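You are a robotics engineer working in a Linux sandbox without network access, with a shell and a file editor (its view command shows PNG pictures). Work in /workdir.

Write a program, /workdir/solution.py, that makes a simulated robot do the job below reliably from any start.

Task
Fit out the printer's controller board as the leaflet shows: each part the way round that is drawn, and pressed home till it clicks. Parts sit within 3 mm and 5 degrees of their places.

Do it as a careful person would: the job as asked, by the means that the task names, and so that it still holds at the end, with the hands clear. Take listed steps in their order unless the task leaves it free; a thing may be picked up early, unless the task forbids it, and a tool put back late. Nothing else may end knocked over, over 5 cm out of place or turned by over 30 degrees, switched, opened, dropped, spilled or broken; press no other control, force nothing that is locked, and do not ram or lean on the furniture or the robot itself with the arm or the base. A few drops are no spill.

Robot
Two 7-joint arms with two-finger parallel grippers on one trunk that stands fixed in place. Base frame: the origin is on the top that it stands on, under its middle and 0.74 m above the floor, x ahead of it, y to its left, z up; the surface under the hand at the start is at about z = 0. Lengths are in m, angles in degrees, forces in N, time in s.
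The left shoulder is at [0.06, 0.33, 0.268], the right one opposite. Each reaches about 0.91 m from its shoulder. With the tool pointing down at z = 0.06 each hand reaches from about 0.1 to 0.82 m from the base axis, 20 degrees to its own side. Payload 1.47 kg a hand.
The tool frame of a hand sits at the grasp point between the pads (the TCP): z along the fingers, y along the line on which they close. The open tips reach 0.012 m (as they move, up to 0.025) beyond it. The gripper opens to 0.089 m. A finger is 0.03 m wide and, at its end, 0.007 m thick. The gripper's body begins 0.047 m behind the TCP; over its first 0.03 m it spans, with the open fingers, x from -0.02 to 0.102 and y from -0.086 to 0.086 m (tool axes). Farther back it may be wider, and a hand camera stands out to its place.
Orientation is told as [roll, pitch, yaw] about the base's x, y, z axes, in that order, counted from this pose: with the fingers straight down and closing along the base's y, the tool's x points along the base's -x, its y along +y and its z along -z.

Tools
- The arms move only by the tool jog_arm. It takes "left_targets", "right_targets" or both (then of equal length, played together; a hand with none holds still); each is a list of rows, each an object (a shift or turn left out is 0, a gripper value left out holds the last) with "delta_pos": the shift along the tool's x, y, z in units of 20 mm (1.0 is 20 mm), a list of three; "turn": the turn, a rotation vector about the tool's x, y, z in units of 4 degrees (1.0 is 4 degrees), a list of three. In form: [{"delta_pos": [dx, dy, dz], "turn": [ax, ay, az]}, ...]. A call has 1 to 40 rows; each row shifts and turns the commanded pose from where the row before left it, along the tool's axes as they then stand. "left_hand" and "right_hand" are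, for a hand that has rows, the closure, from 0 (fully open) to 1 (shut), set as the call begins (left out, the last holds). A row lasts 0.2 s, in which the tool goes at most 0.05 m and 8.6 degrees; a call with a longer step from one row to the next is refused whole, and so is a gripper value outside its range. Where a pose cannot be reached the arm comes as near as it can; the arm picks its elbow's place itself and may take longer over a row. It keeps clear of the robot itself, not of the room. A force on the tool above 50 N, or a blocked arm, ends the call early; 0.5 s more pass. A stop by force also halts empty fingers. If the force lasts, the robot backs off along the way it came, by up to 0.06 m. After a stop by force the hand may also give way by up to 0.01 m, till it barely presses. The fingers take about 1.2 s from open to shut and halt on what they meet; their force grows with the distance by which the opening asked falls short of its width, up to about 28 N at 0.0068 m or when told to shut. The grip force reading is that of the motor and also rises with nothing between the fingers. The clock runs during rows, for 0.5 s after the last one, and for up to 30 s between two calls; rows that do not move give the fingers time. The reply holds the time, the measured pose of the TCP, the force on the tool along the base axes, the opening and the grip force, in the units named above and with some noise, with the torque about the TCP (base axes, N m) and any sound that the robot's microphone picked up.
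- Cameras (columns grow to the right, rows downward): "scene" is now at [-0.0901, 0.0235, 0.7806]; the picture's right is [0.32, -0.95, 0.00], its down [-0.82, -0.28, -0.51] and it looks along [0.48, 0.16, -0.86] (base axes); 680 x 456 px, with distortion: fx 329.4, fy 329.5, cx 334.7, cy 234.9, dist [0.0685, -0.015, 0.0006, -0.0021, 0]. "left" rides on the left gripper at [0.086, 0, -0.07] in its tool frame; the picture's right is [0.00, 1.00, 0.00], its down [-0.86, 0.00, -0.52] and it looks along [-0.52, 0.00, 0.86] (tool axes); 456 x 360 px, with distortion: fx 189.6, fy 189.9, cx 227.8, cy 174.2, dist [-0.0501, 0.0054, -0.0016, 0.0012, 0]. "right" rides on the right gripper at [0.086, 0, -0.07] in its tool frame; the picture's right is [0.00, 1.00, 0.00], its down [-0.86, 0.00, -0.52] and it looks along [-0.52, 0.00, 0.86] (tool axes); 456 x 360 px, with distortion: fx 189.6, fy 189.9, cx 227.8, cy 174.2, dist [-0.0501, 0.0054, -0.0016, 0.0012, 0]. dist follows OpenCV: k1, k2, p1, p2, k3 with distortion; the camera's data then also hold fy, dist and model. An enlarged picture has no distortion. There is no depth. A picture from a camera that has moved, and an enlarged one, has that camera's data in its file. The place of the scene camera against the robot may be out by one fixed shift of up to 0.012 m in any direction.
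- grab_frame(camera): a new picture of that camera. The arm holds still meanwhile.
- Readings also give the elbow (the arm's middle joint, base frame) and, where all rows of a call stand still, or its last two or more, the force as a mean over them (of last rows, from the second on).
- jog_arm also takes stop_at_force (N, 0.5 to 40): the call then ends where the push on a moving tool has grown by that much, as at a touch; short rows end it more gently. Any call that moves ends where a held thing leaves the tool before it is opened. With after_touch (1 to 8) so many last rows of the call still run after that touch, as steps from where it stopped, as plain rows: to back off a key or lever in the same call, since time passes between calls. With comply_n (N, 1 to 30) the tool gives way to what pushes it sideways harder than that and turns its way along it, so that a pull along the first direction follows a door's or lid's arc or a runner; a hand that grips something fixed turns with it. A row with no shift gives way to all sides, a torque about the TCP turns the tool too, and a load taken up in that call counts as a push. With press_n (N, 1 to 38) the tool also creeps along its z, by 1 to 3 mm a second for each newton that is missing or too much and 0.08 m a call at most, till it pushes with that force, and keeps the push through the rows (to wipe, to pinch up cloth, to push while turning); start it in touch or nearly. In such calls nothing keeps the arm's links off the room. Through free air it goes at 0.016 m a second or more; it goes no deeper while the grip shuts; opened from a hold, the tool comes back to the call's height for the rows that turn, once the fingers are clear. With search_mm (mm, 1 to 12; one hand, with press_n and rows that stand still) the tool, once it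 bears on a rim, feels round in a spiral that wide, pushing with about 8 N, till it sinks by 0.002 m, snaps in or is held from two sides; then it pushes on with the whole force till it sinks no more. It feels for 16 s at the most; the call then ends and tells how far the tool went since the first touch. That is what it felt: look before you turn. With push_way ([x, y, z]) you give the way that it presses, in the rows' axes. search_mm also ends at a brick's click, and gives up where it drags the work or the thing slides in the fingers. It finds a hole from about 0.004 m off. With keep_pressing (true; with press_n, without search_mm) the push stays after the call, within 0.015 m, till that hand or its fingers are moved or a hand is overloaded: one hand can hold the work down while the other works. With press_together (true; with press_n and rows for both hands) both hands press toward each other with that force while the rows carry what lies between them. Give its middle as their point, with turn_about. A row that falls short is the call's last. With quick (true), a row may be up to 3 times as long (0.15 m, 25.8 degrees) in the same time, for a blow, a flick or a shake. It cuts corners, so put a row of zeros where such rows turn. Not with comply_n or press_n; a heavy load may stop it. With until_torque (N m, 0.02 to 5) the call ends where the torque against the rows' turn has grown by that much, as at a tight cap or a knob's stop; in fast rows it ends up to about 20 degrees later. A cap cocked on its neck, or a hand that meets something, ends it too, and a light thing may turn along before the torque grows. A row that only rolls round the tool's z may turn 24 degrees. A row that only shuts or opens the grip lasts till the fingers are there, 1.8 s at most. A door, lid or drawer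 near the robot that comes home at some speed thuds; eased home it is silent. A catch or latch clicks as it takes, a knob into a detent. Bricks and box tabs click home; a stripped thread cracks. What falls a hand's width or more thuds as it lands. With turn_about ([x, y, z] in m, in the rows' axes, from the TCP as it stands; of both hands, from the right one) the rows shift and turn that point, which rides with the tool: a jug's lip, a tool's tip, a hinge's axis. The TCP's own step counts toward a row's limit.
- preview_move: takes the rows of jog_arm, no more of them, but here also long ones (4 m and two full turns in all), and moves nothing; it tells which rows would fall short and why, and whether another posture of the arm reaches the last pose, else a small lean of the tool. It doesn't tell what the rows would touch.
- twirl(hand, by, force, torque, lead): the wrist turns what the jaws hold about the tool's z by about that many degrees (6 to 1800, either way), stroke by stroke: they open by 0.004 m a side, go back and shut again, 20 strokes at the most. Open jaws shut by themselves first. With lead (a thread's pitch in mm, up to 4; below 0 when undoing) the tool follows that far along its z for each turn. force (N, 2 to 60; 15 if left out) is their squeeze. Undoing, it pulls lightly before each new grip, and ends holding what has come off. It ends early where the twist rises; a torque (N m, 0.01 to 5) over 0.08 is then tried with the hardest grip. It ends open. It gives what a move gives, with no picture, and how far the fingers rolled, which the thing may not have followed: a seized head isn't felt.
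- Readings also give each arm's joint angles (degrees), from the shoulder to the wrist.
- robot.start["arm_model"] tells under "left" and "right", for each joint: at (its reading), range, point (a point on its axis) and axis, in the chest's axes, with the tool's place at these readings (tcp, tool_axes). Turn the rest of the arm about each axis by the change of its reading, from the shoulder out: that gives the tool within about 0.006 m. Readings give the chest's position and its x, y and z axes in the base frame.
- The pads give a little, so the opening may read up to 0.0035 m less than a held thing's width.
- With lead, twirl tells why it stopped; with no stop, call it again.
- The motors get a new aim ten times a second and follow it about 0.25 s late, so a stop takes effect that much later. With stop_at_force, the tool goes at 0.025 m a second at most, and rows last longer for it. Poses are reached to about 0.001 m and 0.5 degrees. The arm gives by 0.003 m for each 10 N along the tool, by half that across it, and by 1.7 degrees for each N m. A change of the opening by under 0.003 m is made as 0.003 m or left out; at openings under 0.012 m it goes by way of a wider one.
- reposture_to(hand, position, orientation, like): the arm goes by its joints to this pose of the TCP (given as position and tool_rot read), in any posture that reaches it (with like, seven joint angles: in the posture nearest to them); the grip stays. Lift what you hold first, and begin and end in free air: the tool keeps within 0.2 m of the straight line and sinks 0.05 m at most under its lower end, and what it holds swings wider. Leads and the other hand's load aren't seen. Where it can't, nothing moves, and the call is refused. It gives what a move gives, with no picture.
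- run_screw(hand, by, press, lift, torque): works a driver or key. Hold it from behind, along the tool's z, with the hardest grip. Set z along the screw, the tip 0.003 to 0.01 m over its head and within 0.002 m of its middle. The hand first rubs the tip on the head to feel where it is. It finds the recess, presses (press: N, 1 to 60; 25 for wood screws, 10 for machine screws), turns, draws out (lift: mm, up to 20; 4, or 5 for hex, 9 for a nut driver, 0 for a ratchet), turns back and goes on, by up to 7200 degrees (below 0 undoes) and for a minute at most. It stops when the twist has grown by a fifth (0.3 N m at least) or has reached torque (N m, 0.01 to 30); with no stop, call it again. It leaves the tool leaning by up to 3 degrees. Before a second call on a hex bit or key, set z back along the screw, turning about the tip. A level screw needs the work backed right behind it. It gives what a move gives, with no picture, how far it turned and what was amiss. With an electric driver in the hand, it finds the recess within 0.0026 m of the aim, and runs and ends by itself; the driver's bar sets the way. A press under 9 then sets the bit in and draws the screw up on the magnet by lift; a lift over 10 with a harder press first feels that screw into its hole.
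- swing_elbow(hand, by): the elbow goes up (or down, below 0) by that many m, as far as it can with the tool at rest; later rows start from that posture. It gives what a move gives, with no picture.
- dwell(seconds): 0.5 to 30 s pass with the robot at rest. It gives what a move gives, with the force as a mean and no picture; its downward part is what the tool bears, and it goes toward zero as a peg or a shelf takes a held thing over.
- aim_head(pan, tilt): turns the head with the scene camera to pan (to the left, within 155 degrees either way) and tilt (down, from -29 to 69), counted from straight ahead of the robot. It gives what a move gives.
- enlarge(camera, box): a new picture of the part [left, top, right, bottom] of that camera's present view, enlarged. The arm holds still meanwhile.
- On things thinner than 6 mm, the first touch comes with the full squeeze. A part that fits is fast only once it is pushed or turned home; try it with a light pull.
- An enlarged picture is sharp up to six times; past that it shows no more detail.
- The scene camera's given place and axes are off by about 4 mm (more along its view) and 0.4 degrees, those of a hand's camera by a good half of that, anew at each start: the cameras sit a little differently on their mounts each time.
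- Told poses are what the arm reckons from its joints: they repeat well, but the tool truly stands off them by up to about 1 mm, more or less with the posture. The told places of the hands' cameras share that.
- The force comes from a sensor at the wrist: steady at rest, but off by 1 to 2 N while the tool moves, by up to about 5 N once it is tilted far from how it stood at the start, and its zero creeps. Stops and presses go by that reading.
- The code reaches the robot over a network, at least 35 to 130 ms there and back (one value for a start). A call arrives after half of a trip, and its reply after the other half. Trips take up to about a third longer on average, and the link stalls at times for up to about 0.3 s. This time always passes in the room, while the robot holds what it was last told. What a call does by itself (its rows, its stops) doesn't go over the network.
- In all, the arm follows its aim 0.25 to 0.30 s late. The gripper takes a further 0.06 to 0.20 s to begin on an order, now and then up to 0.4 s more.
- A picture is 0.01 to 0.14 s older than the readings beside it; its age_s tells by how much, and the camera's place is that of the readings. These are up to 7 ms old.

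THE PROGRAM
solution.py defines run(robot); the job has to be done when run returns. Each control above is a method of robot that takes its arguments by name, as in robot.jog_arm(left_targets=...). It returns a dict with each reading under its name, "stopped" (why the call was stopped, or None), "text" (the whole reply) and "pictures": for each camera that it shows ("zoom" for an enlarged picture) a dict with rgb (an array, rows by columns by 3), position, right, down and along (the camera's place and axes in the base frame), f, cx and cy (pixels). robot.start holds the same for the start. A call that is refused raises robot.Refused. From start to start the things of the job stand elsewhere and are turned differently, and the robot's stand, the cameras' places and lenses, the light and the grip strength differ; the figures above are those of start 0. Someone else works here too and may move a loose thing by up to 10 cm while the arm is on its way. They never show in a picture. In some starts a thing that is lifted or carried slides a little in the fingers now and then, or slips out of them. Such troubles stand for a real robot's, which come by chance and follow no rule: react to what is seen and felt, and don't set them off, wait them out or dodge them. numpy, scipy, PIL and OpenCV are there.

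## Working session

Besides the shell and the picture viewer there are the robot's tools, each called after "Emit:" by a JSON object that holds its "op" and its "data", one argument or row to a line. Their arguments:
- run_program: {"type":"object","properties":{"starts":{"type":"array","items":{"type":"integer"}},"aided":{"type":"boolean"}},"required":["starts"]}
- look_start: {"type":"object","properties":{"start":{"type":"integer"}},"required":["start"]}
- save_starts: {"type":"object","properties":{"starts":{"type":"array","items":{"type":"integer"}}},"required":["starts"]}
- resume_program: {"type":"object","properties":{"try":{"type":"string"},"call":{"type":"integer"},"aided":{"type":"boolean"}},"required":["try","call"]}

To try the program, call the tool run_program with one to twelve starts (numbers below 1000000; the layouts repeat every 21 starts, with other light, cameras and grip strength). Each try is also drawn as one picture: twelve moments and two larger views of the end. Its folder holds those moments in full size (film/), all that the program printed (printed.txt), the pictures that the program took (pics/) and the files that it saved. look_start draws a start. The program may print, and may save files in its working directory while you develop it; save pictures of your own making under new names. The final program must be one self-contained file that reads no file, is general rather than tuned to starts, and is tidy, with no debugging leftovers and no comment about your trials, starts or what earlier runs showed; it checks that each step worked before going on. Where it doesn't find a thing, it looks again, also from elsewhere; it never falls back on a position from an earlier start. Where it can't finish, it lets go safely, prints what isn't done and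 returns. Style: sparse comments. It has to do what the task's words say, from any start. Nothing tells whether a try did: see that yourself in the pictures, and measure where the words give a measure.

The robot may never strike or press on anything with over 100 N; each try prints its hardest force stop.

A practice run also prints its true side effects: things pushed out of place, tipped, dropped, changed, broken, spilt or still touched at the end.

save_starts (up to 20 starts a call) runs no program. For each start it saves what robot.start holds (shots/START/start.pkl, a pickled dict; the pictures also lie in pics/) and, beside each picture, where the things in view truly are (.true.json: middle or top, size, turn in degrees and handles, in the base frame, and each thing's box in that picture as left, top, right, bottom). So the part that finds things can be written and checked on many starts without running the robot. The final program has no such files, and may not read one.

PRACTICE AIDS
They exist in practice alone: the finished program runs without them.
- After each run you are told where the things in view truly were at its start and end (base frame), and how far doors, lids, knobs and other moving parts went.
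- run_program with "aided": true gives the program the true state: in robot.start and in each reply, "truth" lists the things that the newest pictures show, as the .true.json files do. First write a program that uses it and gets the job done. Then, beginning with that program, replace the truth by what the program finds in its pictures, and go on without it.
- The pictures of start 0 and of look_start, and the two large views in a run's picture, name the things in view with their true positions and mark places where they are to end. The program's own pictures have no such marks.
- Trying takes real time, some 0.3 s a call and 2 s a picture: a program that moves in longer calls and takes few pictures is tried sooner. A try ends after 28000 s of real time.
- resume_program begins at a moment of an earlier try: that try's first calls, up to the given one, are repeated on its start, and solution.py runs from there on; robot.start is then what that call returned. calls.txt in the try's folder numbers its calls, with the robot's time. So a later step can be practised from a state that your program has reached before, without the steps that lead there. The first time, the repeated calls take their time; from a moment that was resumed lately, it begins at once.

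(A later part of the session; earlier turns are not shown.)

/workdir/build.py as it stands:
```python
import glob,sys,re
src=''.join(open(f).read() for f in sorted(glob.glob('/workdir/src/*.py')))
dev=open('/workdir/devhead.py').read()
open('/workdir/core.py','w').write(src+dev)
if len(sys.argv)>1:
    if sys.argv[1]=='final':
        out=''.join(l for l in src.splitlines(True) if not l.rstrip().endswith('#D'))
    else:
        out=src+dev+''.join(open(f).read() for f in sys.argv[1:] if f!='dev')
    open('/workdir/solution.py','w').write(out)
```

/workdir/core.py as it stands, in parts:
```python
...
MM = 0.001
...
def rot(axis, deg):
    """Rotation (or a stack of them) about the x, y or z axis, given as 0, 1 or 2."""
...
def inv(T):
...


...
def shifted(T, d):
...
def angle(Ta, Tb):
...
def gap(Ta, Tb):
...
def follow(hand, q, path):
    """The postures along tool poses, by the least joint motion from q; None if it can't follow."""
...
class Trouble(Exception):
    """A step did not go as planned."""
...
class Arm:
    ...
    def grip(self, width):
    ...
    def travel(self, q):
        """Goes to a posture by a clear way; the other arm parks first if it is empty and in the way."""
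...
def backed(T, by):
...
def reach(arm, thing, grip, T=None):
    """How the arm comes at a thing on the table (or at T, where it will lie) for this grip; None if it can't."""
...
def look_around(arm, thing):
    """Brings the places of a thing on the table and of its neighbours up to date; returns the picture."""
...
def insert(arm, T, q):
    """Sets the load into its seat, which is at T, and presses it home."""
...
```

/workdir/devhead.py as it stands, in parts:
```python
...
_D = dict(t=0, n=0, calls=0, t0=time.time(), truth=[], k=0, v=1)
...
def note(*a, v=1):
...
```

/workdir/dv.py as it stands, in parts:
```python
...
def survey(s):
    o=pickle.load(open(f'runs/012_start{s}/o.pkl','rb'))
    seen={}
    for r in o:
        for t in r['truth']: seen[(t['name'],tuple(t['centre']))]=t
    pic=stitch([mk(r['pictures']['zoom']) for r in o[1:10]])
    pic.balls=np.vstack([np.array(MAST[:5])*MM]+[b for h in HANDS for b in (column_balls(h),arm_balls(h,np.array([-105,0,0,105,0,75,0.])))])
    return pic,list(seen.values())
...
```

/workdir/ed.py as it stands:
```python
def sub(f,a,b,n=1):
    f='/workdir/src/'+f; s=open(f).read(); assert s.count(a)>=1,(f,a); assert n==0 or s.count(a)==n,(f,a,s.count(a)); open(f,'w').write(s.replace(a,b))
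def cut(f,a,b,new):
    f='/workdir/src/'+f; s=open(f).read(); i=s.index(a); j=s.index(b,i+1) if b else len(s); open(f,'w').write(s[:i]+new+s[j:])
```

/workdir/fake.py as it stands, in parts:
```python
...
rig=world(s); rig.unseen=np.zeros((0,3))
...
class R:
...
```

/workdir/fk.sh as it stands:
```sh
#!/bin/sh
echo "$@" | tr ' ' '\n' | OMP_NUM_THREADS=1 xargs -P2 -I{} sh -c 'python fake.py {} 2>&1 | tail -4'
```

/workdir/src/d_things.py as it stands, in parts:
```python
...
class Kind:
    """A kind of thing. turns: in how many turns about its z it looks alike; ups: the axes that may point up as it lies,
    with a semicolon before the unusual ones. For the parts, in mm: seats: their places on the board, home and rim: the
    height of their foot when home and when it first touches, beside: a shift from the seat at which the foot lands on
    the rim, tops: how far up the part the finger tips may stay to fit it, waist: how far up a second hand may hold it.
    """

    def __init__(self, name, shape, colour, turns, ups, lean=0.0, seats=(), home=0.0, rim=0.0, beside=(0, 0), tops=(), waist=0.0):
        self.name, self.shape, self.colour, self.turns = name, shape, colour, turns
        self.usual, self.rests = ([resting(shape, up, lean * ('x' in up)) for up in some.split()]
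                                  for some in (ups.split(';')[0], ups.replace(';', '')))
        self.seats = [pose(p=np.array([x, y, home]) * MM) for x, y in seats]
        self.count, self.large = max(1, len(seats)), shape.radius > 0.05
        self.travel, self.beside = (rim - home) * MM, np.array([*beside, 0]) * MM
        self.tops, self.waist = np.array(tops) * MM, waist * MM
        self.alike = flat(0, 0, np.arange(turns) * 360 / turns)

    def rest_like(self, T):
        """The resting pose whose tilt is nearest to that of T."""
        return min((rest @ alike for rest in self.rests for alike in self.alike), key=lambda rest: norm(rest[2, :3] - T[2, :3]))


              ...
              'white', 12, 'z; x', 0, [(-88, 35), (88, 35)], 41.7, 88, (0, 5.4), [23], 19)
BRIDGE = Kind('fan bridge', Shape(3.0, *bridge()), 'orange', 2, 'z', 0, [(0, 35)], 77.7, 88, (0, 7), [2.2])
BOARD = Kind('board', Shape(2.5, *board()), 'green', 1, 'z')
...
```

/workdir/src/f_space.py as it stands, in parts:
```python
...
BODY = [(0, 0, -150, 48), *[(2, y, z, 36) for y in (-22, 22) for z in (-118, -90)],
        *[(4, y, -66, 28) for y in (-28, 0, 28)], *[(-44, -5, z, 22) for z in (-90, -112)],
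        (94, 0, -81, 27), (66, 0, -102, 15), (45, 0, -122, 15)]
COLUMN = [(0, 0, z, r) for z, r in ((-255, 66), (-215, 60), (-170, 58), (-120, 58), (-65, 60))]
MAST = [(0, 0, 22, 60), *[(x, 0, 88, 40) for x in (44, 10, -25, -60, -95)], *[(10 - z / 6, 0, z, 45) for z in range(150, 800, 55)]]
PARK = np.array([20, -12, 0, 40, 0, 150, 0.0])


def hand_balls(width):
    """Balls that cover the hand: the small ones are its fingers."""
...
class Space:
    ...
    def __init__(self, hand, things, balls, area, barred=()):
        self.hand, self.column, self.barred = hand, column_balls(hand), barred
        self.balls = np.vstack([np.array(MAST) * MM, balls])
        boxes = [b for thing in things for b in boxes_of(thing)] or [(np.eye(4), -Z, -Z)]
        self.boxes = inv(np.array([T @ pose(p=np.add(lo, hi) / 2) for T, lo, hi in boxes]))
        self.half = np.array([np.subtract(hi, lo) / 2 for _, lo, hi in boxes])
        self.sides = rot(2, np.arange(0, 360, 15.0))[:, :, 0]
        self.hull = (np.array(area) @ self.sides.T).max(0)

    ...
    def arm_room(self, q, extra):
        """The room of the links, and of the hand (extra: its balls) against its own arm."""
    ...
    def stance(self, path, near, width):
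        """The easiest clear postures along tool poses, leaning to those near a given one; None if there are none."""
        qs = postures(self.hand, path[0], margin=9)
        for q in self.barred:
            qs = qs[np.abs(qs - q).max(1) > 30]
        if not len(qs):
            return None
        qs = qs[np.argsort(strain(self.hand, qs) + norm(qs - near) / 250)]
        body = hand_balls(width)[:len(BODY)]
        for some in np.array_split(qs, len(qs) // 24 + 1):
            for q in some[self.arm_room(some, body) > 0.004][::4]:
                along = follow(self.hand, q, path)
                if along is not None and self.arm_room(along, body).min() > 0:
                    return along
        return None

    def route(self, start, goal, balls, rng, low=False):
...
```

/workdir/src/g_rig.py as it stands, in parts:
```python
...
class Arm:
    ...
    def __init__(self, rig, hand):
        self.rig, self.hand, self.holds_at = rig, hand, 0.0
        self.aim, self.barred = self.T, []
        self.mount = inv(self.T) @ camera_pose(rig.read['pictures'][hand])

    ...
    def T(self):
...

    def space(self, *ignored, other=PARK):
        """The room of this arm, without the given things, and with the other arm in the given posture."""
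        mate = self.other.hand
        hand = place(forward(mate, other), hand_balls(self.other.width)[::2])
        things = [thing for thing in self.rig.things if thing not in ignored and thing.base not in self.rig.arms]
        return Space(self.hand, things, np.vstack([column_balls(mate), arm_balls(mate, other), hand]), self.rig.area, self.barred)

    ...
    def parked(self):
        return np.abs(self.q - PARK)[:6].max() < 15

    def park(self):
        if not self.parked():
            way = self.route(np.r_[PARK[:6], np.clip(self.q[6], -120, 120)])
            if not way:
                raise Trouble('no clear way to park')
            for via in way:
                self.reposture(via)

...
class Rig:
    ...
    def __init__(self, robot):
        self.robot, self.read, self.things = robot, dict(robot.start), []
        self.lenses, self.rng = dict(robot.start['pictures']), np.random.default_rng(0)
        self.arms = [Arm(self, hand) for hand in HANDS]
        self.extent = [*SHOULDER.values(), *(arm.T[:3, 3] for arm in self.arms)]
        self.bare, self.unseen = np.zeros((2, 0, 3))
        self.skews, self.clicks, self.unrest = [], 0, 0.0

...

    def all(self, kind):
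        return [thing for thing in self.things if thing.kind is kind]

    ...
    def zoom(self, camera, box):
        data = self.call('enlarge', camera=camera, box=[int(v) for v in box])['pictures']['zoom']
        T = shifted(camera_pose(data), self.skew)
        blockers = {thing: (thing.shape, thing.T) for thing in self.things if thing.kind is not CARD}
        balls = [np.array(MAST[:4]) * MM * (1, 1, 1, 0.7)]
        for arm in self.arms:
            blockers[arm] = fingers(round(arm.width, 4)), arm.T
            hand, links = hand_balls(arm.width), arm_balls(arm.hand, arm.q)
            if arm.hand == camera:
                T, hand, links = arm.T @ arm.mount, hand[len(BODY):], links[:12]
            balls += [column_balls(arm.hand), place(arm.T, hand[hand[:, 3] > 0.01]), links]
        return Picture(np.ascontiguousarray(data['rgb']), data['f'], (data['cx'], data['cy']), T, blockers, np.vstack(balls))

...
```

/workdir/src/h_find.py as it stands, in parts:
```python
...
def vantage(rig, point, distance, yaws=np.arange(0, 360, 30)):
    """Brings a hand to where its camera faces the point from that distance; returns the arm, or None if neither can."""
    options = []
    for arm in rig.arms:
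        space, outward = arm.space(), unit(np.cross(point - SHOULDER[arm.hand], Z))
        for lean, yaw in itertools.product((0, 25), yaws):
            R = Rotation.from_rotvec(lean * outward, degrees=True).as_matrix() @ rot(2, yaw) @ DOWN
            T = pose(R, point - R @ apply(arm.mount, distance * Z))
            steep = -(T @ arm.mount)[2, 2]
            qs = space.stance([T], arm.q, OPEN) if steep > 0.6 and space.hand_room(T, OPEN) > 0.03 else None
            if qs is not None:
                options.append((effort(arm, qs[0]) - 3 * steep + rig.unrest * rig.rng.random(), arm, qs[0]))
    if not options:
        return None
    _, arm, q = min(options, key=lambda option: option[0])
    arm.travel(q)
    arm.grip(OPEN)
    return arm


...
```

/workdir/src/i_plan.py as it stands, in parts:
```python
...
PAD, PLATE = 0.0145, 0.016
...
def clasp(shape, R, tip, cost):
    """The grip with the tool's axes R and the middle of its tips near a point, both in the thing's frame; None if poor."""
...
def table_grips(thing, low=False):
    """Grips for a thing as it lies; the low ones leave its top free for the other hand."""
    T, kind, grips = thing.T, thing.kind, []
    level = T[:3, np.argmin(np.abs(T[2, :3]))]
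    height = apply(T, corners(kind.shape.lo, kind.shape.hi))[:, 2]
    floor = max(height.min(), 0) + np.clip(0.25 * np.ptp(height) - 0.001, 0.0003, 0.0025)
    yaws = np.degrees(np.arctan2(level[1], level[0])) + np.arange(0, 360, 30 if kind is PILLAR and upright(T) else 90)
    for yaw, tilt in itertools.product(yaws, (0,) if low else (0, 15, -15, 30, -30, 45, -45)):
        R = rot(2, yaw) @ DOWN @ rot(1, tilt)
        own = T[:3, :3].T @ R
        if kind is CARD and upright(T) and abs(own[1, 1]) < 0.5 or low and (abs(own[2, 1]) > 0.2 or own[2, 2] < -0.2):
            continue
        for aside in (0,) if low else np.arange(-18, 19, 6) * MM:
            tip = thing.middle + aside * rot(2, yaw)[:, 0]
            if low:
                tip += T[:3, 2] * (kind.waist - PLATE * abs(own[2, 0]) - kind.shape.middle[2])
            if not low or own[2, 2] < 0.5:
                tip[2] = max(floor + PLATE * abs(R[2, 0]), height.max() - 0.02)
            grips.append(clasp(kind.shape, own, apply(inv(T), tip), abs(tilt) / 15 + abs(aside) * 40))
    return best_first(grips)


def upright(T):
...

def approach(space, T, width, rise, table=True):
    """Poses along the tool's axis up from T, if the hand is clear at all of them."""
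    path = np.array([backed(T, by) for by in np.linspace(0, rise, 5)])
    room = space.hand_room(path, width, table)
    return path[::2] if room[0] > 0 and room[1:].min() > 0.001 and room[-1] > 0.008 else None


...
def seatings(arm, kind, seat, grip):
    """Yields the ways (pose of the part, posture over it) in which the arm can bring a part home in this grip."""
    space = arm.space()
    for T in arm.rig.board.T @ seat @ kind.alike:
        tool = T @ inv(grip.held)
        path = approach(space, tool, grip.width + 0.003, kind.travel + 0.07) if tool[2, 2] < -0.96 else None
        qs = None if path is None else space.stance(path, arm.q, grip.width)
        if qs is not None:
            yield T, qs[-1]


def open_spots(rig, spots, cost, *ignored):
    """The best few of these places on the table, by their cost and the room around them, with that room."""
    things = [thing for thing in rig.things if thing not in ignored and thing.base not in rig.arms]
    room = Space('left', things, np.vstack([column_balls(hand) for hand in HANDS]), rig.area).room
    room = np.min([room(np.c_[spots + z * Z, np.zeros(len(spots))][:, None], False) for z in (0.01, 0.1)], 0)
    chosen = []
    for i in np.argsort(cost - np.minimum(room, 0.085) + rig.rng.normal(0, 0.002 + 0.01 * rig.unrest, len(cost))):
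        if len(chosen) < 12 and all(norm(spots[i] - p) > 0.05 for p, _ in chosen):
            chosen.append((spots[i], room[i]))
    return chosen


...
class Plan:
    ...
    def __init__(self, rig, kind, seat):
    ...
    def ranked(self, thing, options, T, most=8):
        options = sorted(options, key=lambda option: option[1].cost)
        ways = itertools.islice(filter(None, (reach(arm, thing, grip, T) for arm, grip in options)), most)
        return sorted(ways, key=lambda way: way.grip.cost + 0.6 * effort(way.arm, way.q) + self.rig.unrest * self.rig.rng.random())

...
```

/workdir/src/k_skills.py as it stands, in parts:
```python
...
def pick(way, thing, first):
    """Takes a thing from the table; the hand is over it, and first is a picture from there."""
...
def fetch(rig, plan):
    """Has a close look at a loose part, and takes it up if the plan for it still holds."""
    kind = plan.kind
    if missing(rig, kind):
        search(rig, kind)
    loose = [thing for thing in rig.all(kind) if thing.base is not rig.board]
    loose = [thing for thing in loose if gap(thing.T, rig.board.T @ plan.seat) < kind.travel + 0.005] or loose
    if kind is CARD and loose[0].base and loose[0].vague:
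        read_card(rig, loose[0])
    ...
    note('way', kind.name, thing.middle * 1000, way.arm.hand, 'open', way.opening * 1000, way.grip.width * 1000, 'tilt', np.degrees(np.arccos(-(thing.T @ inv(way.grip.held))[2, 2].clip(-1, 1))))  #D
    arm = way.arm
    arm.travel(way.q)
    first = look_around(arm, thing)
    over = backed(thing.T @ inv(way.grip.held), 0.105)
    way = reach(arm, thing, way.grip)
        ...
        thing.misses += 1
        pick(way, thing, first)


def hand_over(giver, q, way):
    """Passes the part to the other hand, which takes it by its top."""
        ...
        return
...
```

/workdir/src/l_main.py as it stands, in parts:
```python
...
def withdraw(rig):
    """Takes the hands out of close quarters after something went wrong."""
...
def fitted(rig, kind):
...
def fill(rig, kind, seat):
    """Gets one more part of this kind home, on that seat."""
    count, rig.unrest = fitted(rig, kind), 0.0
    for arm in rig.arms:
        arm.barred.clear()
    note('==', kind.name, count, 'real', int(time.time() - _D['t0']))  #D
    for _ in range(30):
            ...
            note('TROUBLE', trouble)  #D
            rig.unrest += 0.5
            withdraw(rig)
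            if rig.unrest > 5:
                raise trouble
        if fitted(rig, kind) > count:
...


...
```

```bash
cd /workdir && cat > tmp/e1.py <<'E'
import sys; sys.path.insert(0,'/workdir')
from ed import *
# mast foot, rest postures
sub('f_space.py',"""MAST = [(0, 0, 22, 60), *[(x, 0, 88, 40) for x in (44, 10, -25, -60, -95)], *[(10 - z / 6, 0, z, 45) for z in range(150, 800, 55)]]
PARK = np.array([20, -12, 0, 40, 0, 150, 0.0])
""","""FOOT = [(*spot, z, 21) for spot in 33 * rot(2, np.arange(0, 360, 30))[:, :2, 0] for z in (14, 36)]
MAST = [(x, 0, 88, 40) for x in (44, 10, -25, -60, -95)] + [(10 - z / 6, 0, z, 45) for z in range(150, 800, 55)]
PARK, PARK_ASIDE = np.array([[turn, -12, 0, 40, 0, 150, 0.0] for turn in (20, -70)])
""")
sub('f_space.py',"np.array(MAST) * MM, balls","np.array(FOOT + MAST) * MM, balls")
sub('g_rig.py',"np.array(MAST[:4]) * MM * (1, 1, 1, 0.7)","np.array(FOOT + MAST[:3]) * MM * (1, 1, 1, 0.7)")
sub('g_rig.py',"self.aim, self.barred = self.T, []","self.aim, self.rest, self.barred = self.T, PARK, []")
sub('g_rig.py','''    def space(self, *ignored, other=PARK):
        """The room of this arm, without the given things, and with the other arm in the given posture."""
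        mate = self.other.hand
''','''    def space(self, *ignored, other=None):
        """The room of this arm, without the given things, and with the other arm parked or in the given posture."""
        mate, other = self.other.hand, self.other.rest if other is None else other
''')
sub('g_rig.py',"np.abs(self.q - PARK)[:6]","np.abs(self.q - self.rest)[:6]")
sub('g_rig.py',"np.r_[PARK[:6], np.clip","np.r_[self.rest[:6], np.clip")
sub('g_rig.py',"self.skews, self.clicks, self.unrest = [], 0, 0.0","self.skews, self.clicks, self.troubles = [], 0, 0")
sub('g_rig.py','''    def all(self, kind):''','''    def count_troubles(self, count):
        """The more has gone wrong with the part in hand, the more the choices are varied."""
        self.troubles = count
        for arm in self.arms:
            arm.rest = PARK_ASIDE if count % 4 > 1 else PARK
            if count % 4 == 0:
                arm.barred.clear()

    def jitter(self):
        return 0.5 * self.troubles * self.rng.random()

    def all(self, kind):''')
sub('h_find.py',"rig.unrest * rig.rng.random()","rig.jitter()")
sub('i_plan.py',"0.002 + 0.01 * rig.unrest","0.002 + 0.005 * rig.troubles")
sub('i_plan.py',"self.rig.unrest * self.rig.rng.random()","self.rig.jitter()")
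sub('l_main.py',"rig.unrest * rig.rng.random()","rig.jitter()")
sub('l_main.py','''    count, rig.unrest = fitted(rig, kind), 0.0
    for arm in rig.arms:
        arm.barred.clear()
''','''    count = fitted(rig, kind)
    rig.count_troubles(0)
''')
sub('l_main.py','''            rig.unrest += 0.5
            withdraw(rig)
            if rig.unrest > 5:
''','''            rig.count_troubles(rig.troubles + 1)
            withdraw(rig)
            if rig.troubles > 11:
''')
# vertical approach to seats
cut('i_plan.py','def approach(','    room = space','''def approach(space, T, width, rise, table=True, way=None):
    """Poses from T back along the tool's axis, or another way, if the hand is clear at all of them."""
    path = shifted(T, np.linspace(0, rise, 5)[:, None] * (-T[:3, 2] if way is None else way))
''')
sub('i_plan.py',"kind.travel + 0.07) if tool","kind.travel + 0.07, way=Z) if tool")
# handles
sub('d_things.py',"""tops: how far up the part the finger tips may stay to fit it, waist: how far up a second hand may hold it.
""","""tops: how far up the part the finger tips may stay to fit it, waist: how far up a second hand may hold it,
    knobs: points for the finger tips from which it can be lifted, too.
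""")
sub('d_things.py',"""    def __init__(self, name, shape, colour, turns, ups, lean=0.0, seats=(), home=0.0, rim=0.0, beside=(0, 0), tops=(), waist=0.0):
""","""    def __init__(self, name, shape, colour, turns, ups, lean=0.0, seats=(), home=0.0, rim=0.0, beside=(0, 0), tops=(),
                 waist=0.0, knobs=()):
""")
sub('d_things.py',"self.tops, self.waist = np.array(tops) * MM, waist * MM","self.tops, self.waist, self.knobs = np.array(tops) * MM, waist * MM, np.reshape(knobs, (-1, 3)) * MM")
sub('d_things.py',"(0, 7), [2.2])","(0, 7), [2.2],\n              knobs=[(-42, 0, 9.3), (42, 0, 9.3)])")
sub('i_plan.py','''abs(tilt) / 15 + abs(aside) * 40))
''','''abs(tilt) / 15 + abs(aside) * 40))
        for knob in () if low else kind.knobs:
            grips.append(clasp(kind.shape, own, knob + PLATE * abs(R[2, 0]) * Z, abs(tilt) / 15 + 2))
''')
E
python tmp/e1.py && cat >> devhead.py <<'E'
_run = run
def run(robot):
    import traceback
    try: _run(robot)
    except Exception: note('CRASH', traceback.format_exc())
    note('END real', int(time.time() - _D['t0']))
E
sed -i 's/np.array(MAST\[:5\])/np.array(FOOT+MAST[:4])/' dv.py; python build.py && time ./fk.sh 1 2 9 18 5 19
```

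```text
2 driv 46/2 driv 39/1 driv 49/1 driv 70/3 driv 68/4 radi 25/1 card 33/1 narr 48/2 narr 51/2 wide 72/3 rela 48/5 fuse 51/3 fuse 49/2 pill 30/1 pill 29/1 fan  50/1 T 760 lay 4 trouble 0 follow 0 zmax 0.21 bent 0
1 driv 45/2 driv 42/1 driv 66/2 driv 66/2 driv 66/2 radi 25/1 card 30/1 narr 47/2 narr 45/2 wide 75/3 rela 49/2 fuse 43/2 fuse 63/3 pill 29/7 pill 29/1 fan  53/2 T 777 lay 6 trouble 0 follow 0 zmax 0.21 bent 1
18 driv 44/2 driv 41/1 driv 46/1 driv 50/2 driv 77/3 radi 32/1 card 33/1 narr 48/2 narr 76/6 wide 74/5 rela 44/2 fuse 46/3 fuse 44/2 pill 38/3 pill 41/4 fan  30/1 T 769 lay 3 trouble 0 follow 0 zmax 0.30 bent 7
9 driv 47/2 driv 51/4 driv 50/2 driv 49/2 driv 49/2 radi 34/3 card 36/1 narr 46/2 narr 87/29 wide 43/2 rela 42/2 fuse 48/2 fuse 49/2 pill 29/2 pill 47/7 fan  36/2 T 747 lay 3 trouble 4 follow 0 zmax 0.21 bent 2
5 driv 40/1 driv 48/2 driv 51/2 driv 50/2 driv 50/2 radi 27/1 card 36/2 narr 45/3 narr 53/5 wide 50/3 rela 56/3 fuse 51/3 fuse 51/2 pill 36/14 pill 38/3 fan  32/1 T 716 lay 0 trouble 0 follow 0 zmax 0.21 bent 0
19 driv 45/2 driv 69/3 driv 47/2 driv 49/2 driv 50/1 radi 32/2 card 30/0 narr 46/2 narr 40/2 wide 69/5 rela 48/2 fuse 50/5 fuse 69/4 pill 30/2 pill 273/58!no pillar could be fitted fan  28/1 T 978 lay 3 trouble 0 follow 0 zmax 0.23 bent 0
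real	3m17.612s
user	5m15.044s
sys	0m4.098s
```

```bash
cd /workdir && grep -v ' rep ' tmp/fake19.log | awk '/== pillar 1/{f=1} f' | cut -c1-150 | head -14; grep -v ' rep ' tmp/fake9.log | awk '/== narrow terminal 1/{f=1} f' | cut -c1-150 | head -14
```

```text
674s c482 == pillar 1 real 34
674s c482 way pillar [215.5 165.3 18.0] left open 26.99 14.99 tilt 0.16
679s c485 way pillar [215.5 165.3 18.0] left open 26.99 14.99 tilt 0.16
688s c491 way pillar [215.5 165.3 18.0] left open 26.99 14.99 tilt 0.16
698s c497 way pillar [215.5 165.3 18.0] left open 26.99 14.99 tilt 0.16
706s c501 way pillar [215.5 165.3 18.0] left open 26.99 14.99 tilt 0.16
715s c506 way pillar [215.5 165.3 18.0] left open 26.99 14.99 tilt 0.16
725s c512 way pillar [215.5 165.3 18.0] left open 26.99 14.99 tilt 0.16
733s c517 way pillar [215.5 165.3 18.0] left open 26.99 14.99 tilt 0.16
742s c523 way pillar [215.5 165.3 18.0] left open 26.99 14.99 tilt 0.16
750s c527 way pillar [215.5 165.3 18.0] left open 26.99 14.99 tilt 0.16
760s c534 way pillar [215.5 165.3 18.0] left open 26.99 14.99 tilt 0.16
769s c539 way pillar [215.5 165.3 18.0] left open 26.99 14.99 tilt 0.16
779s c546 way pillar [215.5 165.3 18.0] left open 26.99 14.99 tilt 0.16
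362s c252 == narrow terminal 1 real 17
362s c252 way narrow terminal [10.8 -231.4 6.8] right open 34.20 22.20 tilt 15.00
366s c254 TROUBLE no clear way
367s c255 way narrow terminal [10.8 -231.4 6.8] right open 28.14 16.14 tilt 15.00
367s c255 TROUBLE no clear way
367s c255 way narrow terminal [10.8 -231.4 6.8] left open 28.14 16.14 tilt 15.00
386s c266 shut left narrow terminal 16.14 for 16.14 F [0.1] [0.0 0.0 0.0] [0.0 -0.0 0.0 -0.0 0.0 0.0]
387s c267 lay narrow terminal [347.2 -17.8 6.8]
387s c267 TROUBLE no clear way
389s c268 lay narrow terminal [197.8 42.8 6.8]
389s c268 TROUBLE no clear way
390s c269 lay narrow terminal [302.2 -2.2 6.8]
    . 399s c273 ! jog_arm line {}
402s c275 way narrow terminal [310.0 -10.0 7.0] left open 28.14 16.14 tilt 0.00
```

```bash
cd /workdir && awk '/== pillar 1/{f=1} f' tmp/fake19.log | cut -c1-150 | head -22;  awk '/== narrow terminal 1/{f=1} f' tmp/fake9.log | cut -c1-150 | head -24
```

```text
674s c482 == pillar 1 real 34
674s c482 way pillar [215.5 165.3 18.0] left open 26.99 14.99 tilt 0.16
    . 677s c483 rep l [90.5 -46.8 -40.6 139.3 -41.6 99.4 -56.6] off 0.00 [326.4 244.2 258.5]
    . 679s c484 rep l [113.4 -86.7 -54.8 162.2 -55.4 97.2 -55.7] off 0.00 [215.3 164.9 153.3]
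679s c485 way pillar [215.5 165.3 18.0] left open 26.99 14.99 tilt 0.16
    . 681s c486 rep l [113.6 -38.4 -30.8 114.8 -72.9 101.6 -52.1] off 0.00 [405.1 98.1 506.1]
    . 682s c487 rep l [64.6 -5.7 16.9 117.8 -62.5 104.1 -56.0] off 0.00 [332.6 28.9 397.6]
    . 684s c488 rep l [15.7 27.0 64.7 120.7 -52.2 106.6 -59.8] off 0.00 [299.9 64.1 166.9]
    . 686s c489 rep l [-33.2 59.6 112.4 123.7 -41.8 109.1 -63.7] off 0.00 [264.1 90.7 224.9]
    . 688s c490 rep l [-77.5 73.6 129.8 163.8 -47.9 84.4 -64.4] off 0.00 [215.3 164.9 153.3]
688s c491 way pillar [215.5 165.3 18.0] left open 26.99 14.99 tilt 0.16
    . 690s c492 rep l [-79.6 27.3 116.2 128.1 -37.6 101.0 -60.5] off 0.00 [363.4 278.8 226.7]
    . 692s c493 rep l [-21.8 3.4 62.4 133.2 -39.2 100.9 -59.4] off 0.00 [344.2 295.9 203.9]
    . 694s c494 rep l [36.0 -20.4 8.7 138.3 -40.9 100.9 -58.2] off 0.00 [334.3 296.3 292.8]
    . 697s c495 rep l [93.8 -44.3 -45.1 143.4 -42.6 100.8 -57.1] off 0.00 [308.9 258.4 222.1]
    . 698s c496 rep l [102.5 -73.6 -50.2 163.8 -47.9 84.4 -64.4] off 0.00 [215.3 164.9 153.3]
698s c497 way pillar [215.5 165.3 18.0] left open 26.99 14.99 tilt 0.16
    . 700s c498 rep l [92.0 -44.6 -34.8 146.8 -57.4 71.5 -74.1] off 0.00 [364.8 122.3 266.8]
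    . 704s c499 rep l [-73.1 31.7 98.7 128.5 -48.7 116.3 -57.8] off 0.00 [350.1 397.4 216.2]
    . 706s c500 rep l [-77.5 73.6 129.8 163.8 -47.9 84.4 -64.4] off 0.00 [215.3 164.9 153.3]
706s c501 way pillar [215.5 165.3 18.0] left open 26.99 14.99 tilt 0.16
    . 709s c502 rep l [-43.6 26.7 81.9 90.4 -26.1 100.8 -89.1] off 0.00 [493.0 187.3 313.9]
362s c252 == narrow terminal 1 real 17
362s c252 way narrow terminal [10.8 -231.4 6.8] right open 34.20 22.20 tilt 15.00
    . 364s c253 rep l [-2.4 -10.3 21.2 88.9 31.2 106.1 74.2] off 0.00 [364.1 71.8 480.4]
    . 366s c254 rep l [20.0 -12.0 0.0 40.0 0.0 150.0 74.2] off 0.00 [217.3 272.8 660.3]
366s c254 TROUBLE no clear way
367s c255 way narrow terminal [10.8 -231.4 6.8] right open 28.14 16.14 tilt 15.00
367s c255 TROUBLE no clear way
367s c255 way narrow terminal [10.8 -231.4 6.8] left open 28.14 16.14 tilt 15.00
    . 369s c256 rep r [-9.3 -26.2 2.5 94.4 1.5 110.4 63.6] off 0.00 [348.3 -353.9 508.0]
    . 372s c257 rep r [-70.0 -12.0 0.0 40.0 0.0 150.0 63.6] off 0.00 [117.2 -487.3 660.3]
    . 375s c258 rep l [23.2 -6.5 22.2 89.6 -24.9 100.9 -35.7] off 0.00 [417.5 111.7 456.6]
    . 378s c259 rep l [26.4 -1.0 44.3 139.1 -49.7 51.9 -145.5] off 0.00 [301.1 -13.3 136.6]
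    . 380s c260 rep l [31.6 14.3 64.2 122.5 -44.7 46.2 -146.4] off 0.00 [81.6 -193.6 170.3]
    . 381s c261 rep l [29.3 25.0 67.3 124.7 -38.7 35.4 -156.4] off 0.00 [15.5 -197.9 132.6]
386s c266 shut left narrow terminal 16.14 for 16.14 F [0.1] [0.0 0.0 0.0] [0.0 -0.0 0.0 -0.0 0.0 0.0]
387s c267 lay narrow terminal [347.2 -17.8 6.8]
387s c267 TROUBLE no clear way
389s c268 lay narrow terminal [197.8 42.8 6.8]
389s c268 TROUBLE no clear way
390s c269 lay narrow terminal [302.2 -2.2 6.8]
    . 393s c270 rep l [49.6 -8.3 14.5 145.0 -16.6 30.1 -158.5] off 0.00 [268.4 -49.6 146.8]
    . 395s c271 rep l [70.8 -15.9 -16.9 155.1 -15.7 26.1 -157.9] off 0.00 [286.1 13.9 132.5]
    . 399s c273 ! jog_arm line {}
402s c275 way narrow terminal [310.0 -10.0 7.0] left open 28.14 16.14 tilt 0.00
```

```bash
cd /workdir && cat > tmp/e2.py <<'E'
import sys; sys.path.insert(0,'/workdir')
from ed import *
sub('f_space.py','''                along = follow(self.hand, q, path)
                if along is not None and self.arm_room(along, body).min() > 0:
                    return along
        return None
''','''                along = self.along(q, path, width)
                if along is not None:
                    return along
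        return None

    def along(self, q, path, width):
        """The postures along tool poses from a given one, if they are clear; else None."""
        qs = follow(self.hand, q, path)
        return qs if qs is not None and self.arm_room(qs, hand_balls(width)[:len(BODY)]).min() > 0 else None
''')
cut('k_skills.py','''    arm = way.arm
    arm.travel(way.q)
    first = look_around''','''def hand_over''','''    arm, believed = way.arm, thing.T
    arm.travel(way.q)
    first = look_around(arm, thing)
    path = np.array([backed(thing.T @ inv(way.grip.held), by) for by in (0.105, 0.05, 0)])
    way = reach(arm, thing, way.grip)
    if way and gap(arm.T, path[0]) < 0.04 and angle(arm.T, path[0]) < 20 and arm.space(thing).along(arm.q, path, way.opening) is not None:
        thing.misses += 1
        pick(way, thing, first)
    elif gap(believed, thing.T) < 0.002 and angle(believed, thing.T) < 3:
        arm.barred.append(arm.q)
        raise Trouble(f'the {kind.name} can not be taken up from here')


''')
E
python tmp/e2.py && python build.py && time ./fk.sh 19 14 8 0
```

```text
19 driv 45/2 driv 69/3 driv 47/2 driv 49/2 driv 50/1 radi 32/3 card 30/1 narr 46/2 narr 40/1 wide 69/4 rela 48/2 fuse 50/5 fuse 69/5 pill 30/2 pill 35/2 fan  27/0 T 742 lay 3 trouble 0 follow 0 zmax 0.23 bent 0
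14 driv 44/2 driv 51/2 driv 50/1 driv 50/2 driv 72/6 radi 25/1 card 31/1 narr 49/2 narr 55/5 wide 41/2 rela 54/3 fuse 49/3 fuse 76/5 pill 32/4 pill 31/3 fan  32/0 T 745 lay 2 trouble 1 follow 0 zmax 0.24 bent 0
8 driv 44/2 driv 46/2 driv 49/2 driv 51/2 driv 50/2 radi 25/1 card 36/3 narr 44/1 narr 44/1 wide 44/2 rela 72/3 fuse 46/3 fuse 50/3 pill 30/1 pill 36/3 fan  32/1 T 702 lay 1 trouble 0 follow 0 zmax 0.23 bent 0
0 driv 49/3 driv 48/2 driv 49/2 driv 71/2 driv 78/6 radi 36/1 card 40/1 narr 38/1 narr 47/1 wide 48/3 rela 40/1 fuse 47/2 fuse 68/3 pill 33/2 pill 47/6 fan  34/1 T 780 lay 3 trouble 0 follow 0 zmax 0.29 bent 11
real	1m24.362s
user	2m30.525s
sys	0m2.801s
```

```bash
cd /workdir && cat t10.py && mkdir -p tmp/wb && cp tmp/world*.pkl tmp/wb/ && time (echo "0 1 2 3 4 5 6 7 8 9 11 12 13 14 18 19" | xargs -n8 -P2 sh -c 'OMP_NUM_THREADS=1 python t10.py "$@"' _ 2>&1 | cut -c1-260)
```

```text
from dv import *
import sys,os
C=np.array([0.4,0.05,0])
for s in map(int,sys.argv[1:]):
    os.environ['LOG']=f'tmp/log{s}.txt'; open(f'tmp/log{s}.txt','w')
    pic=overview(s); rig=FakeRig(); t=time.time()
    f=f'tmp/big{s}.pkl'
    if os.path.exists(f):
        rig.things=[Thing(KINDS[n],T) for n,T in pickle.load(open(f,'rb'))]
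        pic.blockers.update({t:(t.shape,t.T) for t in rig.things if t.kind.large})
    spot(rig,pic,C,0.65)
    pickle.dump([(t.kind.name,t.T) for t in rig.things if t.kind.large or t.kind is CARD],open(f,'wb'))
    pickle.dump([(t.kind.name,t.T) for t in rig.things],open(f'tmp/world{s}.pkl','wb'))
    tr=truth(s); out=[]; ok=[]
    for th in rig.things:
        if th.kind in (LEAFLET,HOLDER,BRIDGE): continue
        c=[(norm((th.middle-x['centre'])[:2]),i) for i,x in enumerate(tr) if x['name']==th.kind.name]
        if c and min(c)[0]<0.022: tr.pop(min(c)[1]); ok.append((getattr(th,'mark',9),th.kind.name))
        else: out.append(f"FALSE {th.kind.name} {getattr(th,'mark',0):.2f} {th.middle[:2].round(2)}")
    print(s,f'{time.time()-t:.0f}s',*[l.split()[-4][:5] for l in open(f'tmp/log{s}.txt').read().replace('[ ','[').splitlines() if 'sweep' in l],'low',*[f'{n[:4]}{m:.2f}' for m,n in sorted(ok)[:3]],*out,*[f"MISS {x['name']} {x['centre'][:2]}" for x in tr],flush=True)
0 30s low boar9.00 card9.00 FALSE wide terminal 0.93 [ 0.4  -0.37] FALSE driver 0.63 [0.06 0.14] FALSE pillar 0.51 [0.2  0.09] MISS pillar [0.205, 0.255] MISS pillar [0.1, 0.194] MISS relay [0.115, 0.062] MISS driver [0.423, 0.111] MISS driver [0.668, 0.531] M
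8 39s low pill0.90 pill0.90 radi0.98
1 43s low pill0.87 pill0.89 radi1.01
9 53s low pill0.88 radi1.21 fuse1.50 FALSE pillar 0.59 [-0.02  0.33] MISS pillar [0.148, -0.43]
2 49s low radi0.82 pill0.83 pill0.92
11 46s low radi0.79 pill0.91 pill0.99
3 27s low fuse1.18 boar9.00 card9.00 FALSE wide terminal 1.04 [0.72 0.3 ] FALSE relay 0.77 [0.97 0.19] FALSE pillar 0.66 [-0.02 -0.33] FALSE pillar 0.60 [0.28 0.16] FALSE driver 0.56 [0.25 0.02] MISS pillar [0.265, 0.132] MISS pillar [0.291, 0.092] MISS relay 
12 32s low pill0.87 radi0.88 pill0.92
4 28s low pill0.83 pill0.93 radi0.94
13 29s low pill0.82 radi0.90 pill0.92
5 28s low radi0.67 pill0.90 pill0.91
14 34s low radi0.63 pill0.77 pill0.80 FALSE fuse 0.63 [0.32 0.37] MISS fuse [0.501, 0.152]
6 44s low pill0.89 pill0.92 radi1.28 FALSE driver 0.65 [ 0.21 -0.3 ] MISS driver [0.077, 0.051]
18 47s low narr0.79 pill0.84 pill0.90 FALSE driver 1.36 [0.71 0.4 ] MISS driver [0.731, 0.408]
7 37s low radi0.75 pill0.88 pill0.95
19 40s low radi0.74 pill0.83 pill0.91 FALSE driver 0.55 [ 0.33 -0.04] MISS driver [0.303, 0.473]
real	5m21.033s
user	9m58.529s
sys	0m5.120s
```

```bash
cd /workdir && cp tmp/wb/*.pkl tmp/ && python build.py dev
```

```text
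(no output)
```

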